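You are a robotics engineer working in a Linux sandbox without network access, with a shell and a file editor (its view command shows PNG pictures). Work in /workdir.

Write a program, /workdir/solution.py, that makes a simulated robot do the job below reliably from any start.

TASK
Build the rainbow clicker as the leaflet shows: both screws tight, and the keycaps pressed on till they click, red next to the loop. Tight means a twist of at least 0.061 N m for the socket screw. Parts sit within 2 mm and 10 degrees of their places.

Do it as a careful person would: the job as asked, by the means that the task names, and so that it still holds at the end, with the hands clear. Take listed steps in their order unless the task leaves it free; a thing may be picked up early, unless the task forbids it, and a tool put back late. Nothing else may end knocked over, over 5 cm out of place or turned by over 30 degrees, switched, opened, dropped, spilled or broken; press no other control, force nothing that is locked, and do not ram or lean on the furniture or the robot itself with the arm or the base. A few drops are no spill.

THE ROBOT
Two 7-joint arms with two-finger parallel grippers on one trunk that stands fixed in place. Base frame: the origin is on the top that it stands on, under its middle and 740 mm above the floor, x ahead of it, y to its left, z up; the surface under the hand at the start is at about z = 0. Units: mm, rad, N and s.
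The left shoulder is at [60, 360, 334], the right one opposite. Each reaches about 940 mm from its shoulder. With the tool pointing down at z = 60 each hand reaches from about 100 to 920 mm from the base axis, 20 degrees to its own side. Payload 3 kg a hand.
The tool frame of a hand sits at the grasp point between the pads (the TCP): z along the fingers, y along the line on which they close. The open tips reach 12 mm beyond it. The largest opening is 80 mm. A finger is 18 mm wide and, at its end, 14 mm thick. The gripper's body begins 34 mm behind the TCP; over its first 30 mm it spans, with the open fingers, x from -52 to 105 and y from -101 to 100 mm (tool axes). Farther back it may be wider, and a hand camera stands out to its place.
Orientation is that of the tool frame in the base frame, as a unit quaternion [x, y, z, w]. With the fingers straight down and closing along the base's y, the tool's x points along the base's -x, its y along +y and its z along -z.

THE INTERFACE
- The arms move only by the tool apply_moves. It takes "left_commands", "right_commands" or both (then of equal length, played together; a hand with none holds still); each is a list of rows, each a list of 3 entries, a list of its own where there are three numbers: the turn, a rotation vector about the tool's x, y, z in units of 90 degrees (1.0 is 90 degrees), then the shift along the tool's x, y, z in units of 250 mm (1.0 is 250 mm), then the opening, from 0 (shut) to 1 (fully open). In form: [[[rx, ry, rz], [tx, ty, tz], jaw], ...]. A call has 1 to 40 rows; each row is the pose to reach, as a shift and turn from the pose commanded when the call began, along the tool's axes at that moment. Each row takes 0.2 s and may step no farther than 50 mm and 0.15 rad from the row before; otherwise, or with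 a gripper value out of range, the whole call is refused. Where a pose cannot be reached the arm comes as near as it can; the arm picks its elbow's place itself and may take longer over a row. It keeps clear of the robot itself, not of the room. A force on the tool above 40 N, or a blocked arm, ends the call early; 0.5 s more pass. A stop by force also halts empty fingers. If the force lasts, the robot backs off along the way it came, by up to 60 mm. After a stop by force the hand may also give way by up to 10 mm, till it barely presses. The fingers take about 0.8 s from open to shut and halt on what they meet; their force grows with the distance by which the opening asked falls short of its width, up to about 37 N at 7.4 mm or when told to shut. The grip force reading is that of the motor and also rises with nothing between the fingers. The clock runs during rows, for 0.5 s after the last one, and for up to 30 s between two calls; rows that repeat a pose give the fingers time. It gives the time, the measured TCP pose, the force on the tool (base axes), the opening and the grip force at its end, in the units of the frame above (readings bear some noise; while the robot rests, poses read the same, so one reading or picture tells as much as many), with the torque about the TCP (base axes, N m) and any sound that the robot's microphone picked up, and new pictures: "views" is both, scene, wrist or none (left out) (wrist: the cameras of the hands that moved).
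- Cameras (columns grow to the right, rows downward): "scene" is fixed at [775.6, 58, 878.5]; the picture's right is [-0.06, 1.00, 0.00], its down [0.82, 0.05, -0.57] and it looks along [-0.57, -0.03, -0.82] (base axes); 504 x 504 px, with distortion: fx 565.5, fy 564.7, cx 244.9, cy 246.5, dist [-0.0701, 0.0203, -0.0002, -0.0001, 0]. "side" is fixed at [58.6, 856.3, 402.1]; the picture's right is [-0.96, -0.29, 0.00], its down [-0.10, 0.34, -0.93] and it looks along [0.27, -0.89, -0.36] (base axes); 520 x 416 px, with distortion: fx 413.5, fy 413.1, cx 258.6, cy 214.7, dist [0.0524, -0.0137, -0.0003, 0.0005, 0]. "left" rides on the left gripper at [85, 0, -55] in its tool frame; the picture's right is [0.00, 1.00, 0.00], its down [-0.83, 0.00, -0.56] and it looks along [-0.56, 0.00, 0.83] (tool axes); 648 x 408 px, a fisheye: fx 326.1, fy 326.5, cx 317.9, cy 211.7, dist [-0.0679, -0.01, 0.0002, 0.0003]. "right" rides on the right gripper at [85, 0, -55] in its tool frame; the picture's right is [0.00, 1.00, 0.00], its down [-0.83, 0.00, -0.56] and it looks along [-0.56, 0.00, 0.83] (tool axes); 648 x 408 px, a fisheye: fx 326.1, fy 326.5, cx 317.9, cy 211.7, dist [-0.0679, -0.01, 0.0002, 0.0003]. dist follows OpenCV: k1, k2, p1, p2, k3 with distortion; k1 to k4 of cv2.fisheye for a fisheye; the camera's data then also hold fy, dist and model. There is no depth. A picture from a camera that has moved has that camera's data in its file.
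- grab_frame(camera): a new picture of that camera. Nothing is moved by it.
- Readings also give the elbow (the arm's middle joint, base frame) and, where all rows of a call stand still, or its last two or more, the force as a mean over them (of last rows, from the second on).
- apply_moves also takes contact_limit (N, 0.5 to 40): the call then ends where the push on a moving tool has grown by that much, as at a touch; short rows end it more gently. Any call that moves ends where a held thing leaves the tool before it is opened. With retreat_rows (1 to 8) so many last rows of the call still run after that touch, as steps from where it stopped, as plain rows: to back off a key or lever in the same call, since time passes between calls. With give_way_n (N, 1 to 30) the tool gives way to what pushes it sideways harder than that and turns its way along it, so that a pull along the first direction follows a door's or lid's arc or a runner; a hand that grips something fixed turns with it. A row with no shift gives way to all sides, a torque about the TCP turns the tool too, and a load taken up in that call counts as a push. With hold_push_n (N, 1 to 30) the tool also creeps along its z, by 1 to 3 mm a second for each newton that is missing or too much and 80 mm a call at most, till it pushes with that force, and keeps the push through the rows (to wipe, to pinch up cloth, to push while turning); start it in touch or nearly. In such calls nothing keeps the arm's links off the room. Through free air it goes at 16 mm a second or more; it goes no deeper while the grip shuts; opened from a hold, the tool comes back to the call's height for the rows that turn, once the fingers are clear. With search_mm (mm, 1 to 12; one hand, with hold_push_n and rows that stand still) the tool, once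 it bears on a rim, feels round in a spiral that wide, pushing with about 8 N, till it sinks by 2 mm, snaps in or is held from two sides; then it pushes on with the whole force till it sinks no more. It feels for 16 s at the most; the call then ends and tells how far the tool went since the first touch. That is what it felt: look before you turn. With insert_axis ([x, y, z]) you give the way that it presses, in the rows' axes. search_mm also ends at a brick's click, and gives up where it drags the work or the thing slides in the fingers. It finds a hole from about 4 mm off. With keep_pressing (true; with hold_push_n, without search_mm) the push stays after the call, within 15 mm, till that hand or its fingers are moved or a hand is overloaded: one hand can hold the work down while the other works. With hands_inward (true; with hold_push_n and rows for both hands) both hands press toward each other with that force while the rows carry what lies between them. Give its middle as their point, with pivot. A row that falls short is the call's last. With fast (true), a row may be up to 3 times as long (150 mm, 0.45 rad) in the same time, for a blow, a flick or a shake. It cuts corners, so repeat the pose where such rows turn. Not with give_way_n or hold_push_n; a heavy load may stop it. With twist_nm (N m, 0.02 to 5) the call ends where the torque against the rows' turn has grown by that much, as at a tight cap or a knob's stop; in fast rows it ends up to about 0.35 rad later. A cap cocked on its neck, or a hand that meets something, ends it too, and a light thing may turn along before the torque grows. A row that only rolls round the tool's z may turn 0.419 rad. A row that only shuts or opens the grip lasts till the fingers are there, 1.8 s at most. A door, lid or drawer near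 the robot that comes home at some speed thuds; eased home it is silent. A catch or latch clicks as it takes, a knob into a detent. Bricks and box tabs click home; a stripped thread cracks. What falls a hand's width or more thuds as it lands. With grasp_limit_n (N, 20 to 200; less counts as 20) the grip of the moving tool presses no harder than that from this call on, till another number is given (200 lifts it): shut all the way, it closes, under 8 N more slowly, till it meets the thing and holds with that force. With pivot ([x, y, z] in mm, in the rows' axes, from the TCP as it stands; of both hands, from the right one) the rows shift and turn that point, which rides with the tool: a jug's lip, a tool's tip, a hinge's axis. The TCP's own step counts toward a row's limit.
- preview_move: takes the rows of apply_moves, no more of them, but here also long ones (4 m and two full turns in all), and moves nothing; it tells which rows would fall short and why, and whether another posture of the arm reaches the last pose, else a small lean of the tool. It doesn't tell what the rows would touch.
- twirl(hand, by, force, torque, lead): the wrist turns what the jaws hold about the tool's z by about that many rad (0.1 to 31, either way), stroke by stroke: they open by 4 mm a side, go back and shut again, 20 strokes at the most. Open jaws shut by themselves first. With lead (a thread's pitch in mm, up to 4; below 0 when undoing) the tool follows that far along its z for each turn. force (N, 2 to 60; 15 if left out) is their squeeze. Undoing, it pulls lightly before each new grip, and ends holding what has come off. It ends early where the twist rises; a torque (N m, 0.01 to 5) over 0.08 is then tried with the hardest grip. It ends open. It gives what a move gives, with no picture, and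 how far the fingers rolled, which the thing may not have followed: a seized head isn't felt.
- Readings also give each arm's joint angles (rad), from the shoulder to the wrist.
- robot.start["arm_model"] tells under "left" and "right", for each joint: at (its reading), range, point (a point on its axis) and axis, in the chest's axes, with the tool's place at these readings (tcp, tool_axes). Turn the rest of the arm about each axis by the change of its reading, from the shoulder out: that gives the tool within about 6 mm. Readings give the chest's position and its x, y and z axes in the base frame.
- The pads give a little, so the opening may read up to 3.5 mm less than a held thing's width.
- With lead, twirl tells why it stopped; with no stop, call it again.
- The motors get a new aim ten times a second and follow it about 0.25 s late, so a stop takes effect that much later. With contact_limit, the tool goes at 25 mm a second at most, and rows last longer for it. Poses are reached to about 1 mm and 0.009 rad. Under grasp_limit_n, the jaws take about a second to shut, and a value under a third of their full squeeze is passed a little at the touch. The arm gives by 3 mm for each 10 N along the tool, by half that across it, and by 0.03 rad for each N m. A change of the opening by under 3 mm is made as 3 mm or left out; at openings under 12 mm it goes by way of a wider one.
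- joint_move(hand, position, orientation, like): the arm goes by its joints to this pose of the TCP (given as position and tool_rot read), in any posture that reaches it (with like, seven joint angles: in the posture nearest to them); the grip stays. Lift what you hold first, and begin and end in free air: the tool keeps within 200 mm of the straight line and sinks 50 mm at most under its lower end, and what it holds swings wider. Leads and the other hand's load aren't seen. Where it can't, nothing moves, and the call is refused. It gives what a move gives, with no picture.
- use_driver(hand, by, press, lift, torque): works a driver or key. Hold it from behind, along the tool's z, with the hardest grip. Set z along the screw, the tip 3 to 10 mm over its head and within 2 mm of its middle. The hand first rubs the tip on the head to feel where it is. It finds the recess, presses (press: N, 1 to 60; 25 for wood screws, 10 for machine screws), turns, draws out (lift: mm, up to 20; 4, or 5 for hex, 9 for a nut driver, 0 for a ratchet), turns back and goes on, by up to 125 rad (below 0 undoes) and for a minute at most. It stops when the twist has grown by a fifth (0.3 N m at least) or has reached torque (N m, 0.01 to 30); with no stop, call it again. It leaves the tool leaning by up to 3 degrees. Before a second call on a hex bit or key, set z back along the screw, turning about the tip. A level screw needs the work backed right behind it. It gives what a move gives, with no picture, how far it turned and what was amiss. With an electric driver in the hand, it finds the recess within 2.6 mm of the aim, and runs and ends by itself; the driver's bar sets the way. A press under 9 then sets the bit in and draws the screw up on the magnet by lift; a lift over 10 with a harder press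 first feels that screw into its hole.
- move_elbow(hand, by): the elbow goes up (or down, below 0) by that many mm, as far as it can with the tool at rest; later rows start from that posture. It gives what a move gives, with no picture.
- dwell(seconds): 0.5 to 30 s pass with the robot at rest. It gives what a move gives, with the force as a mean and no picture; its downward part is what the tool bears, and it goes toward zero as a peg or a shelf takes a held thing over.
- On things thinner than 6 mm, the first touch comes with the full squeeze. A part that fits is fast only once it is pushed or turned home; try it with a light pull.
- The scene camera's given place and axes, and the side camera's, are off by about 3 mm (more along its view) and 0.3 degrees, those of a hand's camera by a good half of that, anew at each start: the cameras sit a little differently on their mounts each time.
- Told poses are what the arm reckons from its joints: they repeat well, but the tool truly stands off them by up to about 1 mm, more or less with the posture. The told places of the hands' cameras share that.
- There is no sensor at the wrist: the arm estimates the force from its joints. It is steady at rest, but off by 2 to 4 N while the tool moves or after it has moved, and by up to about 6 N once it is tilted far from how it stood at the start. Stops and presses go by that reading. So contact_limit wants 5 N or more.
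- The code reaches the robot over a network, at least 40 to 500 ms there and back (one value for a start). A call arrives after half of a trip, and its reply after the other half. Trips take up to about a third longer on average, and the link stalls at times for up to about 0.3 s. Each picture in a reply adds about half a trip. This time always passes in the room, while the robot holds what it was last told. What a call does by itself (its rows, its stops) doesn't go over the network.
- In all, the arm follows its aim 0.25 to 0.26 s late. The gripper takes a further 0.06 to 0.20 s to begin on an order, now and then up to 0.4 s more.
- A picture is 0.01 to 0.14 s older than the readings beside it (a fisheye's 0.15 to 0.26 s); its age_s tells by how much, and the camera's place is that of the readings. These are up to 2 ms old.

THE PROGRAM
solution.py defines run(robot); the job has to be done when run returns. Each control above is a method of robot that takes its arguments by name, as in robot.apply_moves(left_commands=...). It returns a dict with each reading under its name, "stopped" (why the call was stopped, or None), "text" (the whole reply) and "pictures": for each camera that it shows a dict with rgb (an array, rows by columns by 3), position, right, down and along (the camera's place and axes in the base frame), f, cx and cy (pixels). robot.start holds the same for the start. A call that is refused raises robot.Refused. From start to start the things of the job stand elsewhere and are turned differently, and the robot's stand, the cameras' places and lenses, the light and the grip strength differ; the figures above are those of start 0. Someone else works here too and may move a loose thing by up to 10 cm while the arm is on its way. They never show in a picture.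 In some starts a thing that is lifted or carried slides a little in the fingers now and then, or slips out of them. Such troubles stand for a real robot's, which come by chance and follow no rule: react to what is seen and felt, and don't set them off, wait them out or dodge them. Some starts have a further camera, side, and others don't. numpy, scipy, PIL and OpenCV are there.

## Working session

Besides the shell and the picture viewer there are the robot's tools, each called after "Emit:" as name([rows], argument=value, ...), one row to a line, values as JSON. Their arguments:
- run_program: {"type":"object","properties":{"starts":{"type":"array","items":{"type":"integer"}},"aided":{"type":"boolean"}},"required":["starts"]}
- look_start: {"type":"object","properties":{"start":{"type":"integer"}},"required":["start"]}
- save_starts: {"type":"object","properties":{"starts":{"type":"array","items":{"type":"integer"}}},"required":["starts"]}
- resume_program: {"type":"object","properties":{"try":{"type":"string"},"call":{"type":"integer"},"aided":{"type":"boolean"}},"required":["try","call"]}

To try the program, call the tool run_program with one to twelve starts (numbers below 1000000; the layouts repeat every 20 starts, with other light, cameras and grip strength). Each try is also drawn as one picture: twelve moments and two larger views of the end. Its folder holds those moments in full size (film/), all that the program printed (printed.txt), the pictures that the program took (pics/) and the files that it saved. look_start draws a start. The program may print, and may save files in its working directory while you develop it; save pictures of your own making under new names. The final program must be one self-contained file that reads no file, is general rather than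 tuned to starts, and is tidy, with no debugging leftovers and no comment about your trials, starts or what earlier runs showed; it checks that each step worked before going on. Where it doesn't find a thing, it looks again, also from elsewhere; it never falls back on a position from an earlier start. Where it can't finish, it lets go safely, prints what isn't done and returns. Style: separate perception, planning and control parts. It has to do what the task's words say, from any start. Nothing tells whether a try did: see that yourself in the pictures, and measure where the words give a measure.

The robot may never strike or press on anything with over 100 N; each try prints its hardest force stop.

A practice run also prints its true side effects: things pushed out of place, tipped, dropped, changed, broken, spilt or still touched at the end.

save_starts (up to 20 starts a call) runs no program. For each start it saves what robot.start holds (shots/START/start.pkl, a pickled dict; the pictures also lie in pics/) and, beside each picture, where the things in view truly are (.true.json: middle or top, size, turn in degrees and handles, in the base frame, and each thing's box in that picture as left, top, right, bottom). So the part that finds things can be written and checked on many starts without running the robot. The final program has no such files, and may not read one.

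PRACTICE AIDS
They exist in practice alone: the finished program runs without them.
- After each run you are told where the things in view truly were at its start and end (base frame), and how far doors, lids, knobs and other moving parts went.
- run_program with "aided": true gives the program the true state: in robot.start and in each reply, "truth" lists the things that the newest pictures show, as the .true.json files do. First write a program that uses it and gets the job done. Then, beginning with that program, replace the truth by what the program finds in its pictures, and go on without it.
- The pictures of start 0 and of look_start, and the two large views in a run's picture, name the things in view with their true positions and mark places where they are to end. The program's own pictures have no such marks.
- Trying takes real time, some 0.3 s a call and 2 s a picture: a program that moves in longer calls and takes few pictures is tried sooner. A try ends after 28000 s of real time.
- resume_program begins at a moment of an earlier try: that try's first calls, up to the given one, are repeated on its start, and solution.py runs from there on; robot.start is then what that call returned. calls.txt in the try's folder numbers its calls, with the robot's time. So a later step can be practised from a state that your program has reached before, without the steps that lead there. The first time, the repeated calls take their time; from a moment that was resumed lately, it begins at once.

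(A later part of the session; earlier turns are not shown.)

```bash
cd /workdir && ls && wc -l src/*.py && cat src/8_steps.py
```

```text
__pycache__
build.sh
dev
dump.py
log.txt
pics
runs
shots
solution.py
src
start0
   161 src/0_geometry.py
   357 src/1_perception.py
   149 src/2_scene.py
   353 src/3_parts.py
   500 src/4_planning.py
   298 src/5_handling.py
   305 src/6_control.py
   205 src/7_job.py
   534 src/8_steps.py
  2862 total
# ======================================================================================
# The job: taking parts and putting them down
# ======================================================================================

# Where to try, in this order, round a place at which something does not go in.
PROBES = np.vstack([np.zeros(3), ring(1, 0, 4)[[0, 2, 1, 3]], ring(2, 0, 2), square(2, 0)])


class Handler(Scout):
    """Takes parts, measures how they sit in the fingers, and puts them down."""

    def __init__(self, robot):
        super().__init__(robot)
        self.fees = {kind: {(hand, kind.holds[0]): 0 for hand in HANDS} for kind in [*STOCK, DRIVER]}

    @property
    def loaded(self):
        """The arm that holds a part, if any."""
        return next((arm for arm in self.arms.values() if arm.load), None)

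    def holds(self, kind):
        return self.loaded is not None and self.loaded.load.kind is kind

    def fetch(self, kind, tasks):
        """Takes a part in the hold that its tasks need, laying it down on the way if it lies badly."""
        fees = self.fees[kind] = self.handling.fees(kind, tasks)
        arm = self.loaded
        if arm:
            fee = self.handling.least_cost(tasks(arm.hand, arm.load))
            if arm.load.chances > 0 and fee < min(fees.values(), default=np.inf) + 50:
                return arm
            self.put_down(arm)
        if not fees:
            raise NoWay(f"neither hand can bring the {kind.name} to its place")
        for _ in range(5):
            part = self.locate(kind)
            if self.seize(part) or (self.examine_neighbours(part) and self.seize(part)):
                part.chances = 2
                return self.loaded
            if part.ready and kind not in STOCK:
                raise NoWay(f"found no way to take the {kind.name}")
            self.shift(part)
        raise Setback(f"cannot get the {kind.name} to lie well")

    def seize(self, part):
        """Takes a part in its final hold, if it lies well for that."""
        grasps = self.handling.final_grasps(part, self.fees[part.kind]) if part.ready else []
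        try:
            way = self.pilot.take(grasps, f"take the {part.kind.name}", 110 if part.kind in STOCK else np.inf)
        except NoWay:
            return False
        self.pick(part, *way)
        return True

    def shift(self, part):
        """Takes a part in any hold and puts it down where it lies better. If that is hard, makes room for it."""
        grasps, part.backing = self.handling.interim_grasps(part), 0.7 * part.backing
        others = {replace(option, cost=option.cost + 130): other for other in self.world.neighbours(part)
                  if other.measured for option in itertools.islice(self.handling.interim_grasps(other), 10)}
        for _ in range(4):
            try:
                option, arm = self.pilot.take([*itertools.islice(grasps, 30), *others], f"get at the {part.kind.name}")
            except NoWay:
                continue
            self.pick(others.get(option, part), option, arm)
            return self.put_down(arm)
        if self.world.floor(part.place) > self.world.table and norm(from_base(part.place)) < 102:
            return self.shove_mat(part.place)
        raise NoWay(f"cannot get at the {part.kind.name}")

    def shove_mat(self, place):
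        """Pushes a place on the mat away from an arm's base, once the parts in the mat's way are laid aside."""
        if self.loaded:
            self.put_down(self.loaded)
        for _ in range(7):
            part = next((part for kind in STOCK for part in self.world.loose(kind)
                         if self.world.beyond_mat(part.place, 45) and (part.backing > 0.6 or not part.measured)), None)
            if part and self.examine(part):
                self.shift(part)
        option, arm = self.pilot.take(self.handling.shoves(place), "push the mat")
        _, start, end = option.poses
        arm.settle(start, tolerance=1)
        self.shaken = True
        arm.nudge(end.p - start.p, pace=3, contact_limit=22)
        arm.nudge(0.2 * (start.p - end.p))
        arm.nudge(UP * 35)
        self.find_case_again()
        self.shaken, self.first_views = False, self.survey(stray=False)

    def pick(self, part, option, arm):
        kind, (above, grasp) = part.kind, option.poses
        view = arm.look()
        seen, score = refit([view], kind, part.pose)
        if view.sees(part.place) and score < 0:
            self.handling.failures.append(grasp)
            raise Setback(f"the {kind.name} is no longer where it was")
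        if part.ready and grasp.R[2, 2] < -0.97 and kind not in (SCREW, DRIVER) and score > kind.convincing / 2:
            above, grasp, part.pose = (seen @ part.pose.inverse @ pose for pose in (above, grasp, part.pose))
        arm.move(above)
        arm.settle(grasp)
        if part.ready and arm.pose.p[2] > grasp.p[2] + 2.5:
            raise Bump(f"the fingers do not get down to the {kind.name}")
        if kind is SCREW and part.flat:
            arm.press(2.5)
            part.pose = part.pose.shifted(UP * np.clip(arm.lowest - self.world.floor(part.place), -1.5, 1.5))
            arm.nudge(0.5 * UP)
        arm.grip(0.0)
        part.backing, part.measured, part.flat, part.chances = 2.0, False, False, 0
        if not 2.5 < arm.width < option.opening - 3:
            self.handling.failures.append(grasp)
            part.backing = self.trust(kind, part.place)
            self.dead_ends.append((kind, part.place))
            for neighbour in self.world.neighbours(part):
                neighbour.measured = False
            raise Setback(f"missed the {kind.name}")
        arm.load, part.held = part, squeezed(kind, arm.pose.inverse @ part.pose)
        arm.move(above, reach=10)
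        if kind is DRIVER:  # its tip has to clear the holder however far it slides in the fingers
            arm.nudge(UP * 30, pace=10)

    def put_down(self, arm):
        """Frees a hand: the screwdriver goes back in its holder, the plate on its rest, the others on a free spot."""
        part = arm.load
        if part.kind is DRIVER:
            with suppress(NoWay, BadHold):
                return self.stow(arm)
        if part.kind is TOP_PLATE:
            options = self.handling.homings(arm.hand, part)
        else:
            options = self.handling.releases(arm.hand, part, round(arm.width), self.fees[part.kind])
        option, _ = self.pilot.take(options, f"lay the {part.kind.name} down")
        arm.settle(option.poses[1].shifted(3 * UP), tolerance=1.5)
        arm.press(4)
        self.handling.failures.append(option.poses[1])
        self.let_go(arm)
        if part.kind in STOCK:
            self.wipe_off(arm, part)

    def wipe_off(self, arm, part):
        """Feels whether a part that was let go clings to a pad, and if so pushes it off on a screw stand."""
        for _ in range(3):
            arm.grip(0.0)
            if arm.width < 2.5:
                return
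            options = [option for stand in self.world.kit(SCREW_STANDS + UP * 13)
                       for option in self.handling.touches(stand, [arm.hand], arm.width + 10)]
            option, _ = self.pilot.take(options, f"wipe the {part.kind.name} off")
            arm.settle(option.poses[1], tolerance=1)
            arm.press(11)
            part.pose, part.measured = part.kind.posed(arm.pose.p, np.eye(3)), False
            arm.nudge(UP * 35)

    def stow(self, arm):
        """Stands the screwdriver in its holder."""
        driver, holder = arm.load, self.world.holder
        option, _ = self.pilot.take(self.handling.homings(arm.hand, driver), "reach the holder")
        view = arm.look()
        self.measure_hold(driver, [view])
        seen = align([view], HOLDER, sweep([view], HOLDER, holder, 9), LEVEL)
        if edge_share([view], HOLDER, seen) > 0.55 and agreement([view], HOLDER, seen)[0] > 0.1:
            holder = seen
        home = Pose(holder.p, option.poses[1].R @ driver.held.R)
        self.feel_in(arm, home.shifted(UP * 10) @ driver.held.inverse, depth=HOLDER_HEIGHT - 6, spread=1.5)
        arm.press(12)
        self.let_go(arm, rise=50)
        driver.pose, driver.flat = home, True

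    def let_go(self, arm, rise=28.0):
        part, arm.load = arm.load, None
        part.pose, part.held = arm.pose @ part.held, None
        arm.grip(max(arm.width + 9, 16))
        arm.nudge(UP * rise)
        part.clicked, arm.clicked = arm.clicked and part.kind in CAPS, False
        return part

    def measure_hold(self, part, views):
        """Measures a held part in the last of some views, and rules it out of them all."""
        kind, pose = part.kind, fit_hold(views[-1], part.kind, part.held)
        if pose is None:
            raise BadHold(f"the {kind.name} has slid in the fingers")
        part.held = views[-1].tool.inverse @ pose
        for view in views:
            view.cover(kind.boxes(view.tool @ part.held, 0.5))

    def feel_in(self, arm, tool, depth, spread):
        """Lowers the held part by `depth` into its seat, trying a little aside where it meets the rim."""
        mouth = tool.p[2] + depth
        for offset in spread * PROBES:
            arm.settle(tool.shifted(tool.levelled().R @ offset + UP * (depth + 1.5)))
            for level in sorted({mouth - min(depth, 3), tool.p[2]}, reverse=True):
                arm.press(arm.pose.p[2] - level + 1)
                if arm.pose.p[2] > level + 1.4:
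                    break
            else:
                return
            arm.nudge(UP * (mouth + 2 - arm.pose.p[2]))
        self.handling.failures.append(tool)
        raise Setback(f"the {arm.load.kind.name} does not go in")

    def recover(self, setback):
        """Gets the hands off the table after a setback, and takes note of what they have lost or run into."""
        arm, bumped = self.loaded, isinstance(setback, Bump) and self.loop_side is not None
        if bumped:
            self.handling.failures += self.pilot.latest[:2]
        if arm:
            arm.grip(0.0)
        if arm and arm.width < 2:
            part = self.let_go(arm, rise=15)
            part.pose = part.kind.standing(part.pose, self.world.floor(part.place))
            self.shaken |= part.kind is DRIVER
            return
        self.shaken |= bumped
        if arm:
            if arm.load.chances > 0 and isinstance(setback, NoWay):
                self.handling.handicaps[arm.hand] += 100
            arm.load.chances -= 2 if isinstance(setback, (BadHold, NoWay)) else 1
            arm.nudge(UP * 15)
            return
        for arm in self.arms.values():
            if arm.pose.p[2] < 150:
                if arm.opening == 0:
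                    arm.grip(max(arm.width + 8, 14))
                arm.nudge(UP * 30)
        if isinstance(setback, NoWay) and self.pilot:
            with suppress(Setback):
                self.pilot.park()


# ======================================================================================
# The job: the steps of the leaflet
# ======================================================================================

# Heights above the top of the case.
SWITCH_SEAT, CAP_SEAT = -5.0, 11.0
LOOSE_SCREW, TIGHT_SCREW = -0.3, -4.5
SOCKET_DEPTH = 3.5
DRIVEN_TIP = TIGHT_SCREW + 16.8 - SOCKET_DEPTH
# The least twist that the arm can tell from its own friction, well above what makes a screw tight (N m).
FIRM_TWIST = 0.25


class Job(Handler):
    """Builds the clicker step by step, checking each step."""

    def measure_case(self, views):
        case = fit_case(views, clicker_shape(self.world.parts, self.world.surface), self.world.case)
        if case is None or apart(case, self.world.case) > 3:
            self.shaken = True
            raise Setback("the case is not where it was")
        self.world.move_case(case)

    def aim(self, arm, tasks, asides=(0,)):
        """Brings the held part over its task and measures both there; gives the tool's poses for the task."""
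        part, hold = arm.load, arm.load.held
        option, _ = self.pilot.take(tasks(arm.hand, part), f"bring the {part.kind.name} to its place")
        seats = [self.world.case.inverse @ pose @ part.held for pose in option.poses[1:]]
        views = []
        for aside in asides:
            if aside:
                arm.move(option.poses[0] @ Pose([0, aside, 0]))
            views.append(arm.look())
        self.measure_hold(part, views)
        if norm(part.held.p - hold.p) > 20:
            raise BadHold(f"the {part.kind.name} has swung in the fingers")
        self.measure_case(views)
        return [self.world.case @ seat @ part.held.inverse for seat in seats]

    def sits(self, views, kind, seat):
        """Whether the views show a part of this kind in a seat."""
        pose = self.world.case @ seat
        if kind is SCREW:
            return screw_lean(views, self.world.case, seat) is not None
        if kind is TOP_PLATE:
            seen, score = refit(views, kind, pose)
        else:
            shape = Shape(standing_out(kind, BASE, self.world.surface - seat.p[2]), pitch=kind.shape.pitch)
            seen = align(views, shape, pose, LEVEL)
            score = agreement(views, shape, seen)[0]
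        return score > 0.7 * kind.convincing and norm(seen.p - pose.p) < 2

    def confirm(self, part, seat, views):
        """Checks by its click or by eye, from up to four sides, that a part sits in a seat, and takes note of it."""
        while not (part.clicked or views and self.sits(views[-1:], part.kind, seat)):
            if len(views) == 4:
                return False
            views.append(self.view(self.handling.looks(part.place, views, [part]), f"the {part.kind.name}"))
        part.seat, part.pose = seat, self.world.case @ seat
        self.note(part.kind, [])
        return True

    def build_in(self, insert, seat, kind):
        """Puts a part in a seat. A small one that was lost over the seat may sit in it already."""
        for part in self.world.loose(kind) if kind in STOCK else ():
            over = not part.measured and norm((part.pose.p - self.world.case(seat.p))[:2]) < 8
            if over and self.confirm(part, seat, []):
                return
        arm = insert(kind, seat)
        if not self.confirm(self.let_go(arm), seat, [arm.look()]):
            raise Setback(f"the {kind.name} does not sit in its place")

    def make_way(self):
        """Slides the mat a little away from the robot if an arm's base leaves no room to turn a screw."""
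        for x in SCREW_HOLES:
            for _ in range(5):
                fees = self.handling.fees(DRIVER, partial(self.handling.strokes, [x, 0, DRIVEN_TIP]))
                place = self.world.case([x, 0, 0])
                if min(fees.values(), default=np.inf) < 110 or not any(self.handling.shoves(place)):
                    break
                try:
                    self.shove_mat(place)
                except NoWay as setback:
                    self.recover(setback)

    def insert_switch(self, kind, seat):
        tasks = partial(self.handling.placings, seat, 28)
        arm = self.fetch(kind, tasks)
        self.feel_in(arm, *self.aim(arm, tasks), depth=5, spread=1.2)
        return arm

    def insert_plate(self, kind, seat):
        tasks = partial(self.handling.placings, seat, 26, fuss=45)
        arm = self.fetch(kind, tasks)
        tool, = self.aim(arm, tasks, (-45, 45))
        arm.move(tool.shifted(UP * 20))
        self.feel_in(arm, tool, depth=5, spread=1.2)
        return arm

    def insert_screw(self, kind, seat):
        """Sets a screw's tip in its hole in the plate, through which it drops when let go."""
        tasks = partial(self.handling.placings, raised(seat, PLATE_SEAT), 12)
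        arm = self.fetch(kind, tasks)
        tool, = self.aim(arm, tasks, (10,))
        arm.move(tool.shifted(UP * 12))
        self.feel_in(arm, tool.shifted(-UP * 3), depth=3, spread=0.7)
        return arm

    def insert_cap(self, kind, seat):
        """Sets a keycap on its stem, feeling for that if the cap stands high, and presses it down."""
        tasks = partial(self.handling.placings, seat, 24)
        arm = self.fetch(kind, tasks)
        tool, = self.aim(arm, tasks)
        arm.settle(tool.shifted(UP * 5))
        arm.press(5.5)
        if arm.pose.p[2] > tool.p[2] + 1.6 and not arm.clicked:
            arm.feel_round()
        arm.press_till_click()
        return arm

    def straighten(self, screw, lean):
        """Pinches the head of a screw that is caught aslant in its hole, so that it drops in."""
        options = [replace(option, cost=option.cost - 60 * abs(option.poses[0].R[:, 1] @ unit(lean)))
                   for option in self.handling.touches(screw.pose(UP * 12.5), HANDS, 22.0)]
        option, arm = self.pilot.take(options, "straighten the screw")
        arm.settle(option.poses[1])
        arm.grip(0.0)
        arm.grip(18.0)
        arm.nudge(UP * 25)

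    def fit_screw(self, x):
        """Sets a screw in its hole, unless one is there, and sees to it that it stands straight."""
        seat = Pose([x, 0, LOOSE_SCREW])
        if not self.world.seated(SCREW, x):
            self.build_in(self.insert_screw, seat, SCREW)
        screw, = self.world.seated(SCREW, x)
        for pinches in range(3):
            views = []
            for _ in range(2):
                views.append(self.view(self.handling.looks(screw.place, views, [screw]), "the screw"))
            self.measure_case(views)
            lean = screw_lean(views, self.world.case, seat)
            if lean is not None and norm(lean) < 2.2:
                screw.measured = True
                return
            if lean is None or pinches == 2:
                break
            self.straighten(screw, lean)
        screw.seat, screw.measured = None, lean is not None
        raise Setback("the screw does not stand in its hole")

    def measure_tip(self, arm, tool, spot):
        """Sets the driver's tip down on a spot of the plate to feel its height, then measures it there by eye."""
        driver = arm.load
        arm.settle(tool.shifted(spot + UP * 9 - tool(driver.held.p)), tolerance=2)
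        for _ in range(3):
            height = arm.pose.p[2]
            arm.press(6.5)
            if height - arm.pose.p[2] < 5:
                break
        tip = along_sight(arm.pose(driver.held.p), arm.pose(CAMERA_PLACE), spot[2])
        driver.held = swung(driver.held, arm.pose.inverse(tip))
        arm.nudge(UP * 3.5)
        view = arm.look()
        driver.held = swung(driver.held, view.tool.inverse(fit_tip(view, view.tool @ driver.held)))
        view.cover(DRIVER.boxes(view.tool @ driver.held, 0.5))
        arm.nudge(UP * 13)
        self.measure_case([view])

    def stroke(self, arm, start, angle):
        """Sets the driver in, turns it and comes back. Gives the tip's height and whether the screw stood firm."""
        tip = arm.load.held.p
        arm.settle(start, tolerance=0.4)
        arm.nudge(-UP * 7, pace=2.5)
        if start.p[2] - arm.pose.p[2] > 6.6:
            raise Setback("the key misses the screw")
        firm = (arm.spin(tip, strides(0, angle, 0.28), twist_nm=FIRM_TWIST)
                and arm.spin(tip, strides(0, 0.5, 0.1), twist_nm=FIRM_TWIST))
        height = self.world.case.inverse(arm.pose(tip))[2]
        # A key that is wedged in its socket lifts the work with it; a wiggle lets that drop.
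        back = [0, 0] + firm * [-0.06, -0.12, -0.18, -0.09, 0, 0.06, 0.12, 0]
        back += list(strides(0, -arm.turned_from(start), 0.42))
        arm.spin(tip, back, rises=np.minimum(3.5 * np.arange(1, len(back) + 1), 7))
        return height, firm

    def tighten(self, x):
        """Turns a screw till it is down and has stood firm against two strokes."""
        tasks = partial(self.handling.strokes, [x, 0, DRIVEN_TIP])
        if self.loaded and self.loaded.load.chances <= 0:
            self.put_down(self.loaded)
        if not any(part.measured for part in self.world.seated(SCREW, x)) and not self.holds(DRIVER):
            self.fit_screw(x)
        screw, = self.world.seated(SCREW, x)
        arm = self.fetch(DRIVER, tasks)
        screw.measured = False
        poses = self.aim(arm, tasks)
        sixths, socket = len(poses) - 1, self.world.case.inverse @ poses[0] @ arm.load.held
        self.measure_tip(arm, poses[0], self.world.case([x - 13 * np.sign(x), 0, PLATE_SEAT]))
        tool = self.world.case @ socket @ arm.load.held.inverse
        arm.move(tool.shifted(UP * 14))
        lowest, firm, misses = [DRIVEN_TIP + LOOSE_SCREW - TIGHT_SCREW], 0, 0
        while firm < 2:
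            start = tool.shifted(0.8 * PROBES[misses % 5] + UP * (lowest[-1] + 5 - DRIVEN_TIP))
            height, stood = self.stroke(arm, start, stroke_angle(sixths))
            misses += height > lowest[-1] + 1.5
            lowest.append(np.clip(height, DRIVEN_TIP, lowest[-1]))
            firm += stood and height < DRIVEN_TIP + 2.5
            if firm < 2 and len(lowest) > 28 // sixths and lowest[-28 // sixths] - lowest[-1] < 0.3:
                self.handling.failures.append(tool)
                raise Setback("the screw does not turn")
        screw.seat = Pose([x, 0, TIGHT_SCREW])
        arm.load.chances = 2
        arm.nudge(UP * 20)

    def return_driver(self):
        if self.loaded:
            self.put_down(self.loaded)
        for _ in range(3):
            driver = self.locate(DRIVER)
            if driver.ready:
                return
            self.shift(driver)
        raise Setback("the screwdriver does not stay in its holder")

    def fit_cap(self, kind):
        """Presses a keycap on; if it has not clicked while it was held, once more with the fingertips."""
        if not self.world.seated(kind):
            self.build_in(self.insert_cap, Pose([-self.loop_side * POCKETS[CAPS.index(kind)], 0, CAP_SEAT]), kind)
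        cap, = self.world.seated(kind)
        if not cap.clicked:
            top = cap.pose(2 * kind.middle)
            option, arm = self.pilot.take(self.handling.touches(top, HANDS, 4.0), f"press the {kind.name}")
            arm.settle(option.poses[1].shifted(UP * 4), tolerance=1)
            arm.press(4)
            arm.press_till_click()
            arm.nudge(UP * 25)
            cap.clicked, arm.clicked = arm.clicked, False
        if not cap.clicked:
            cap.seat, cap.measured, cap.flat = None, True, True
            raise Setback(f"the {kind.name} does not click")

    def steps(self):
        yield "finding the kit", self.learn_table
        yield "making room for the screwdriver", self.make_way
        for number, x in enumerate(POCKETS, 1):
            yield f"switch {number}", partial(self.build_in, self.insert_switch, Pose([x, 0, SWITCH_SEAT]), SWITCH)
        yield "the top plate", partial(self.build_in, self.insert_plate, Pose(UP * PLATE_SEAT), TOP_PLATE)
        for number, x in enumerate(SCREW_HOLES, 1):
            yield f"screw {number}", partial(self.fit_screw, x)
        for number, x in enumerate(SCREW_HOLES, 1):
            yield f"tightening screw {number}", partial(self.tighten, x)
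        yield "putting the screwdriver back", self.return_driver
        for kind in CAPS:
            yield f"the {kind.name}", partial(self.fit_cap, kind)
        yield "checking that the screwdriver still stands", self.return_driver

    def attempt(self, step, patience=14):
        """Does a step, trying anew after each setback as long as the patience lasts."""
        if self.handling:
            self.handling.handicaps = dict.fromkeys(HANDS, 0)
        while True:
            try:
                if self.shaken:
                    self.find_case_again()
                    self.shaken = False
                return step()
            except Setback as setback:
                self.recover(setback)
                patience -= setback.weight
                if patience <= 0:
                    raise

    def withdraw(self):
        """Puts down whatever is still held and takes the hands clear."""
        if self.loaded:
            self.put_down(self.loaded)
        if self.pilot:
            self.pilot.park()

    def abandon(self):
        """Lowers whatever is still held till it touches something, and lets go of it there."""
        arm = self.loaded
        if arm:
            lowest = min(arm.lowest, (arm.pose @ arm.load.held)(arm.load.kind.corners)[:, 2].min())
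            arm.nudge(UP * (self.world.table - lowest), pace=15, contact_limit=7)
            self.let_go(arm, rise=80)

    def build(self):
        steps = list(self.steps())
        try:
            while steps:
                self.attempt(steps[0][1])
                steps.pop(0)
            print("The clicker is built.")
        except Setback as setback:
            print(f"Gave up: {setback}. Not done: {', '.join(name for name, _ in steps)}.")
        try:
            self.shaken = False
            self.attempt(self.withdraw, patience=6)
        except Setback as setback:
            print(f"The hands are not parked: {setback}.")
            self.abandon()


def run(robot):
    Job(robot).build()
```

```bash
cd /workdir && cat src/6_control.py && cat src/7_job.py
```

```text
# ======================================================================================
# Control
# ======================================================================================

class Setback(Exception):
    """A step did not work out; it may when tried anew."""
    weight = 1  # how much of the patience for a step it uses up


class Lost(Setback):
    """A part is nowhere to be seen."""
    weight = 5


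class NoWay(Setback):
    """The arms cannot get to a pose."""
    weight = 2


class Bump(Setback):
    """An arm has met something on its way."""


class BadHold(Setback):
    """A part does not sit in the fingers as it should."""


class Arm:
    """Commands to one arm, and its newest readings."""

    def __init__(self, robot, hand):
        self.robot, self.hand, self.reply = robot, hand, robot.start
        self.opening = min(80.0, self.width)
        self.load = None
        self.clicked = False  # whether a keycap was heard to click since this was last reset
        self.mount, self.gains = np.zeros(6), np.ones(3, np.float32)

    def reading(self, name):
        return np.array(self.reply[f"{self.hand}_{name}"], float)

    @property
    def pose(self):
        return Pose(self.reading("position"), Rotation.from_quat(self.reading("tool_rot")).as_matrix())

    @property
    def joints(self):
        return self.reading("joint angles")

    @property
    def width(self):
        return float(self.reading("grip_width"))

    @property
    def lowest(self):
        """The height of the fingers' lowest corner."""
        return min(box.points()[:, 2].min() for box in finger_boxes(self.pose, self.width))

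    def rows(self, steps):
        """Poses in the frame of the pose last commanded, as rows whose turns run on without a jump."""
        rows, last = [], np.zeros(3)
        for step in steps:
            vector = turn_vector(step.R)
            last = min((vector + k * 2 * np.pi * unit(vector) for k in (0, -1, 1)), key=lambda v: norm(v - last))
            rows.append([(last / (90 * DEG)).tolist(), (step.p / 250).tolist(), self.opening / 80])
        return {f"{self.hand}_commands": rows}

    def play(self, steps, **options):
        try:
            self.reply = self.robot.apply_moves(**self.rows(steps), **options)
        except self.robot.Refused as refusal:
            raise NoWay(f"the robot refused a move: {refusal}") from None
        self.clicked |= any(sound in str(self.reply.get("heard")) for sound in ("snap", "click"))
        return self.reply["stopped"]

    def run(self, poses, **options):
        """Goes through close poses in free air."""
        origin = self.pose
        while poses:
            steps = [origin.inverse @ pose for pose in poses[:40]]
            steps = list(itertools.takewhile(lambda step: norm(turn_vector(step.R)) < 3, steps))
            stopped = self.play(steps, **options)
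            if stopped:
                raise Bump(f"the {self.hand} arm was stopped: {stopped}")
            origin, poses = poses[len(steps) - 1], poses[len(steps):]
        miss = self.pose.twist_to(origin)
        if norm(miss[:3]) > 8 or norm(miss[3:]) > 0.08:
            raise NoWay(f"the {self.hand} arm fell short")

    def follow(self, legs):
        """Goes along legs, resting at the corners; an empty hand turns twice as fast."""
        poses = []
        for leg in legs:
            brisk = self.load is None and norm(leg[-1].p - leg[0].p) < 25 * len(leg)
            poses += poses[-1:] + (leg[::-2][::-1] if brisk else leg)
        self.run(poses, fast=self.load is None)

    def move(self, target, reach=45.0):
        self.run(between(self.pose, target, reach=reach))

    def settle(self, target, tolerance=0.3):
        """Goes to a pose, slowly at the end, and takes out what friction leaves of the error at the load's tip.

        A tool that comes down on something stays there.
        """
        way, tip, commanded = target.p - self.pose.p, self.load.held.p if self.load else np.zeros(3), target.p[2]
        near = target.shifted(-way * min(1, 3.9 / (norm(way) + 1e-9)))
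        self.run(between(self.pose, near, reach=5) + between(near, target, reach=1.4), contact_limit=22)
        for _ in range(4):
            if self.pose.p[2] > commanded + 2.2 and self.reading("contact_force")[2] > 6:
                return self.ease(commanded)
            miss, skew = target(tip) - self.pose(tip), self.pose.twist_to(target)[3:]
            skew *= np.abs(skew) > 0.012
            if np.abs(miss * [1, 1, 0.6]).max() <= tolerance and not skew.any():
                return
            commanded += 0.7 * miss[2]
            if self.play([Pose(tip).nudged(0.7 * np.r_[miss @ self.pose.R, skew]) @ Pose(-tip)]):
                return

    def nudge(self, shift, pace=8.0, **options):
        """Shifts the commanded pose, whatever the tool bears on."""
        count = int(norm(shift) / pace) + 1
        return self.play([Pose(shift @ self.pose.R * k / count) for k in range(1, count + 1)], **options)

    def press(self, depth):
        """Pushes down lightly by that much and takes back what the tool did not go."""
        goal = self.pose.p[2] - depth
        if not self.nudge(-UP * depth, pace=max(1.5, depth / 12), contact_limit=20):
            self.ease(goal)
        if self.load and self.width < 2:
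            raise Setback(f"the {self.load.kind.name} has slipped out of the fingers")

    def ease(self, commanded):
        """Takes the load off a tool that was sent down to a height and did not get there."""
        stuck = self.pose.p[2] - commanded
        if stuck > 0.9:
            self.nudge(UP * (stuck - 0.6), pace=4.0)

    def feel_round(self):
        """Bears down lightly and circles till the load sinks off the rim that it stands on."""
        self.play([BASE] * 2, hold_push_n=8, search_mm=2.5, insert_axis=(-UP @ self.pose.R).tolist())

    def press_till_click(self):
        """Pushes down harder and harder, up to about 35 N."""
        commanded = self.pose.p[2]
        for step in (3, 2, 2, 2, 1.5, 1.5, 1.5, 1.5):
            if self.clicked or norm(self.reading("contact_force")) > 32:
                break
            commanded -= step
            if self.nudge(-UP * step, pace=1.5):
                return
        self.ease(commanded)

    def spin(self, tip, angles, rises=0.0, **options):
        """Turns the tool clockwise about the upright line through a point of its frame, a row to each angle."""
        down, rows = -UP @ self.pose.R, np.broadcast(angles, rises)
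        steps = [Pose(tip - down * rise, turn(down * angle)) @ Pose(-tip) for angle, rise in rows]
        stopped = self.play(steps, fast=True, **options)
        if stopped and "torque" not in stopped:
            raise Bump(f"the {self.hand} arm was stopped: {stopped}")
        return bool(stopped)

    def turned_from(self, pose):
        """How far the tool is turned clockwise from a pose, as seen from above."""
        return (pose.yaw - self.pose.yaw + 0.5) % (2 * np.pi) - 0.5

    def change_posture(self, target, posture):
        try:
            self.reply = self.robot.joint_move(hand=self.hand, position=target.p.tolist(), like=posture.tolist(),
                                               orientation=Rotation.from_matrix(target.R).as_quat().tolist())
        except self.robot.Refused:
            return False
        if self.reply["stopped"]:
            raise Bump(f"the {self.hand} arm was stopped: {self.reply['stopped']}")
        return True

    def raise_elbow(self):
        with suppress(self.robot.Refused):
            self.reply = self.robot.move_elbow(hand=self.hand, by=150)

    def can_pass(self, poses):
        """Asks the robot whether its own joints and links let the tool through these poses."""
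        origin = self.pose.inverse
        steps = [origin @ pose for pose in poses[::-(len(poses) // 20 + 1)][::-1]]
        try:
            reply = self.robot.preview_move(**self.rows(steps))
        except self.robot.Refused:
            return False
        return f"{self.hand} hand would fall short" not in reply

    def grip(self, opening):
        self.opening = opening
        self.play([BASE])

    def look(self):
        self.play([BASE], views="wrist")
        return self.corrected(View(self.reply["pictures"][self.hand], self.hand, self.pose, self.width))

    def corrected(self, view):
        view.correct(self.mount, self.gains)
        return view


class Pilot:
    """Takes the arms to where the planner's options begin, one arm at a time."""

    def __init__(self, arms, planner, active):
        self.arms, self.planner, self.active = arms, planner, active
        self.latest = []  # the poses of the option last set out for
        self.trail = []  # where the active arm has stopped since it was parked

    def effort(self, option):
        arm, goal = self.arms[option.hand], option.poses[0]
        twist = arm.pose.twist_to(goal)
        return (option.cost + 2 * norm(twist[3:]) + 0.005 * norm(twist[:3])
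                + 0.11 * max(0, -SIDE[option.hand] * goal.p[1]) + 10 * (self.active == OTHER[option.hand]))

    def take(self, options, what, limit=np.inf):
        """Goes to the first pose of the best option that can be reached; gives that option and its arm."""
        if self.active and self.planner.chains[self.active].swivel(self.arms[self.active].joints) > 150:
            self.arms[self.active].raise_elbow()
        order = itertools.count()
        queue = sorted((self.effort(option), next(order), option, None, False)
                       for option in options if self.arms[OTHER[option.hand]].load is None)
        while queue and queue[0][0] < limit:
            cost, _, option, posture, anew = heapq.heappop(queue)
            if posture is None:
                for posture, anew in itertools.product(self.planner.postures(option.hand, option.poses), (0, 1)):
                    extra = self.planner.chains[option.hand].strain(posture) + 12 * anew
                    heapq.heappush(queue, (cost + extra, next(order), option, posture, anew))
                continue
            with suppress(NoWay):
                self.latest = option.poses
                if (not anew or self.change_posture(option, posture)) and self.travel(option, posture):
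                    self.trail.append(option.poses[0])
                    return option, self.arms[option.hand]
        raise NoWay(f"found no way to {what}")

    def clear_fingers(self, arm, opening):
        """Raises an empty hand till its fingers are free to move to another opening."""
        room = self.planner.room(arm.hand)
        bodies = [hand_body(round(width)) for width in np.linspace(arm.width, opening, 4)]
        for rise in range(0, 121, 15):
            if all(room.gap(body, arm.pose.shifted(UP * rise), 3) >= 3 for body in bodies):
                return rise and arm.nudge(UP * rise, pace=15)

    def plans(self, finder, option, posture):
        arm = self.arms[option.hand]
        if arm.load:
            body = hand_body(arm.width, arm.load.kind, arm.load.held)
        else:
            body = hand_body(option.opening or arm.opening)
            self.clear_fingers(arm, option.opening or arm.opening)
        for route in finder(option, posture, arm.pose, arm.joints, body):
            if self.active == OTHER[option.hand]:
                self.park()
            yield route

    def set_out(self, arm, option, route):
        self.active = option.hand
        if arm.load is None:
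            arm.opening = option.opening or arm.opening
        arm.follow(route.legs)
        return all(self.assume(arm, posture) for posture in route.postures)

    def travel(self, option, posture):
        arm = self.arms[option.hand]
        for route in itertools.islice(self.plans(self.planner.routes, option, posture), 3):
            if arm.can_pass(sum(route.legs, []) + self.planner.onward(option.poses)):
                return self.set_out(arm, option, route)
        return False

    def change_posture(self, option, posture):
        arm = self.arms[option.hand]
        for route in self.plans(self.planner.changes, option, posture):
            if norm(arm.pose.p - route.legs[-1][-1].p) < 10 or arm.can_pass(sum(route.legs, [])):
                return self.set_out(arm, option, route)
        return False

    def assume(self, arm, posture):
        """Takes an arm to a posture in short moves of its joints, and in still shorter ones if the robot refuses."""
        chain = self.planner.chains[arm.hand]
        for stride in (0.7, 0.35, 0.17):
            change = np.abs(posture - arm.joints)
            count = int(max(*change[:6], change[6] / 2) / stride) + (change.max() > 0.08)
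            if all(arm.change_posture(chain.forward(step)[0], step)
                   for step in np.linspace(arm.joints, posture, count + 1)[1:]):
                return True
        return False

    def park(self):
        """Takes the arm that is out back to its side and usual posture, if need be by the way that it came."""
        if self.active is None:
            return
        arm, target, usual = self.arms[self.active], parking(self.active), self.planner.usual[self.active]
        stops = [Option(200 * index, arm.hand, [pose]) for index, pose in enumerate([target, *self.trail[-5:-1]])]
        while stops:
            try:
                stops = stops[:stops.index(self.take(stops, "park")[0])]
            except NoWay:
                raise Setback(f"the {arm.hand} arm cannot get out of the way") from None
        if np.abs(arm.joints - usual).max() > 0.3:
            arm.change_posture(target, usual)
        self.active, self.trail = None, []


# ======================================================================================
# The job: finding things
# ======================================================================================

# Camera places (for the left hand) and tilts from which the whole table is seen.
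SURVEY = [(400, 400, 380, 34), (270, 300, 370, 42), (270, 150, 370, 48), (400, 110, 380, 32)]
# The hand's yaws and tilts for seeing the case from all round.
KIT_LOOKS = np.array([(0, 0), (-80, 10), (0, 40), (90, 0), (170, 10)]) * DEG
# How much more than convincing the fit of a dull part has to be as long as there are other places to look.
CAUTION = 0.07


class Scout:
    """Takes the cameras round the table and keeps the model of the room up to date."""

    def __init__(self, robot):
        self.arms = {hand: Arm(robot, hand) for hand in HANDS}
        chest = Pose(robot.start["chest position"], turn(turn_vector(np.transpose(robot.start["chest axes"]))))
        self.chains = {hand: Chain(robot.start["arm_model"][hand], chest) for hand in HANDS}
        self.world = self.handling = self.pilot = self.loop_side = None
        self.first_views, self.dead_ends, self.surveys = [], [], 0
        self.shaken = False  # whether the mat may have slid

    def survey_poses(self, hand, stray=False):
        """The poses of a survey. Stray ones look from somewhat elsewhere each time."""
        aside = stray * leaning(2.4 * self.surveys)[:, 0]
        for x, y, z, tilt in SURVEY:
            axes = tool_axes(0.3 * aside[1], tilt * DEG)
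            yield Pose([x, y * SIDE[hand], z] + 30 * aside - axes @ CAMERA_PLACE, axes)

    def first_survey(self):
        for arm in self.arms.values():
            above = raised(arm.pose, 345)
            arm.follow([between(arm.pose, above), between(above, parking(arm.hand))])
        self.first_views = []
        for hand in ("left", "right"):
            for pose in self.survey_poses(hand, self.surveys > 0):
                self.arms[hand].move(pose)
                self.first_views.append(self.arms[hand].look())
            if hand == "left":
                self.arms[hand].move(parking(hand))
        self.surveys += 1
        return list(self.first_views)

    def survey(self, stray):
        views = []
        for hand in sorted(HANDS, key=lambda hand: hand != self.pilot.active):
            for pose in self.survey_poses(hand, stray):
                with suppress(NoWay):
                    views.append(self.view([Option(0, hand, [pose], 80.0)], "the table"))
        self.surveys += 1
        return views

    def view(self, options, what):
        _, arm = self.pilot.take(options, f"see {what}")
        view = arm.look()
        if arm.load:
            view.cover(arm.load.kind.boxes(view.tool @ arm.load.held, 2))
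        return view

    def kit_views(self, hand, looks):
        views = []
        for yaw, tilt in looks:
            with suppress(NoWay):
                views.append(self.view(self.handling.overviews(hand, -SIDE[hand] * yaw, tilt), "the kit"))
        return views

    def fit_kit(self, views, plate, case, height_slack):
        """Measures the kit and the cameras; gives the kit's frame and the top plate's pose."""
        (plate, case), mounts = calibrate(views, [PLATE, case_shape()], [plate, case], height_slack)
        kit = Pose([*case.p[:2], (case.p[2] - CASE_HEIGHT + plate.p[2] - PLATE_REST[2]) / 2], leaning(case.yaw))
        for hand, arm in self.arms.items():
            own = [view for view in views if view.hand == hand]
            arm.mount, arm.gains = mounts[hand], arm.gains * white_balance(own, kit)
            for view in own:
                arm.corrected(view)
        return kit, Pose([*plate.p[:2], kit.p[2] + PLATE_REST[2]], plate.R)

    def furnish(self, world, plate, views, active):
        """Takes up a new model of the room, with the parts that the views show."""
        world.parts = [Part(TOP_PLATE, plate, measured=True, flat=True)]
        planner = Planner(self.chains, world)
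        self.world, self.handling, self.pilot = world, Handling(planner), Pilot(self.arms, planner, active)
        for kind in STOCK:
            self.note(kind, sightings(views, kind, world))

    def feel_case(self, hand):
        """How much higher than it looks a hand feels the top of the case to be."""
        option, arm = self.pilot.take(self.handling.touches(self.world.case.p, [hand], 12.0), "touch the case")
        arm.settle(option.poses[1].shifted(UP * 3), tolerance=1)
        arm.press(6)
        error = arm.lowest - self.world.case.p[2]
        arm.nudge(UP * 25)
        return error

    def learn_table(self):
        views = self.first_survey()
        plate = spot_plate(views, 18)
        if plate is None:
            raise Setback("cannot find the kit")
        plate = search(views, PLATE, [plate], lattice(*[np.arange(-4, 5)] * 2, np.arange(-8, 9, 2)))[0]
        kit, plate = self.fit_kit(views, plate, plate @ Pose(UP * CASE_HEIGHT - PLATE_REST), 50)
        scenery = find_leaflet(views, kit), find_cloths(views, kit)
        self.furnish(World(kit, *scenery), plate, views, "right")
        for hand in ("right", "left"):
            views += self.kit_views(hand, KIT_LOOKS)
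        kit, plate = self.fit_kit(views, plate, self.world.case, 50)
        self.world.move_kit(kit)
        self.world.move_case(kit.shifted(UP * CASE_HEIGHT))
        errors = []
        for hand in ("left", "right"):
            with suppress(NoWay):
                errors.append(self.feel_case(hand))
        rise = UP * np.mean([error for error in errors if abs(error) < 2.8] or [0])
        kit, plate = self.fit_kit(views, plate.shifted(rise), self.world.case.shifted(rise), 0.02)
        self.furnish(World(kit, *scenery), plate, views, self.pilot.active)
        self.loop_side = loop_side(views, self.world.case)

    def find_case_again(self):
        views, shape = [], clicker_shape(self.world.parts, self.world.surface)
        for looks, span in ((KIT_LOOKS[:3], 45), (KIT_LOOKS[3:], 110)):
            views += self.kit_views(self.pilot.active or "left", looks)
            case = views and fit_case(views, shape, self.world.case, span)
            if case:
                return self.world.move_case(case)
        if not self.world.loose(TOP_PLATE):  # which may have fallen on the case and hide it
            raise Lost("cannot find the case")

    def trust(self, kind, place):
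        """What is left of the trust in a place after the times that no such part was to be had there."""
        return 0.6 ** sum(other is kind and norm(place - at) < 20 for other, at in self.dead_ends)

    def note(self, kind, seen):
        """Takes the likeliest of the sightings and of the known loose parts of a kind as its parts."""
        parts = self.world.loose(kind)
        for place, backing in seen:
            if all(norm((place - part.place)[:2]) > 14 for part in parts):
                parts.append(Part(kind, kind.posed(place, np.eye(3)), backing * self.trust(kind, place)))
        others = [part for part in self.world.parts if part not in parts]
        missing = STOCK.get(kind, 1) - sum(part.kind is kind for part in others)
        spare = 2 if missing and kind in (SWITCH, SCREW) else 0
        self.world.parts = others + sorted(parts, key=lambda part: -part.backing)[:missing + spare]

    def leads(self, kind):
        """Sightings to follow up in turn, each time with less caution: those noted, then those of fresh surveys."""
        yield [], CAUTION
        for stray, caution in ((False, CAUTION), (True, CAUTION / 2), (True, 0)):
            views = self.survey(stray)
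            yield sightings(views, kind, self.world, tight=True, before=self.first_views), caution
            yield sightings(views, kind, self.world, tight=stray), caution

    def locate(self, kind):
        """Finds a loose part of a kind and measures how it lies. The screwdriver is first looked for in its holder."""
        for seen, caution in self.leads(kind):
            if kind is DRIVER and not any(part.flat for part in self.world.loose(kind)):
                self.world.parts.append(Part(kind, self.world.holder, 3.0, flat=True))
            for _ in range(3 if seen else 6):
                if seen:
                    self.note(kind, seen)
                part = max(self.world.loose(kind), key=lambda part: part.backing, default=None)
                if part and self.examine(part, caution):
                    self.note(kind, [])
                    return part
        raise Lost(f"cannot find the {kind.name}")

    def examine(self, part, caution=CAUTION):
        """Looks at a part from close by. If it is not there, notes what is to be seen round about."""
        kind, place, views, near = part.kind, part.place, [], []
        enough = kind.convincing + (0 if kind in CAPS else caution)
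        while len(views) < 4:
            views.append(self.view(self.handling.looks(place, views, [part]), f"the {kind.name}"))
            if len(views) < (2 if kind.faces else 3):
                continue
            (pose, score), flat = refit(views, kind, part.pose) if part.flat else (None, 0), True
            if score > enough:
                break
            seen = sightings(views[-2:], kind, self.world, place, 70, tight=True)
            near = [at for at, _ in seen if norm((at - place)[:2]) < 30] or near
            if near:
                pose, score, flat = fit_part(views, kind, min(near, key=lambda at: norm(at - place)), self.world)
            if score < kind.convincing / 2 or (flat and score > kind.convincing + 0.1):
                break
        known = self.world.seated(kind) + [other for other in self.world.loose(kind) if other.measured]
        if score > enough and all(other is part or norm(pose(kind.middle) - other.place) > 6 for other in known):
            part.backing = part.backing if part.measured else max(part.backing, 1.0)
            part.pose, part.flat, part.measured = pose, flat, True
            self.world.make_room(part.place)
            return True
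        self.dead_ends.append((kind, place))
        self.handling.failures += [view.tool for view in views]
        self.world.parts.remove(part)
        seen = sightings(views[-2:], kind, self.world, place, 140, tight=kind not in CAPS)
        self.note(kind, [(at, 0.8 * backing) for at, backing in seen if backing > 0.35])
        return False

    def examine_neighbours(self, part):
        """Measures the parts round a part that are known only roughly; tells whether there were any."""
        rough = [other for other in self.world.neighbours(part) if not other.measured]
        for other in rough:
            if other in self.world.parts:
                with suppress(NoWay):
                    self.examine(other)
        return bool(rough)
```

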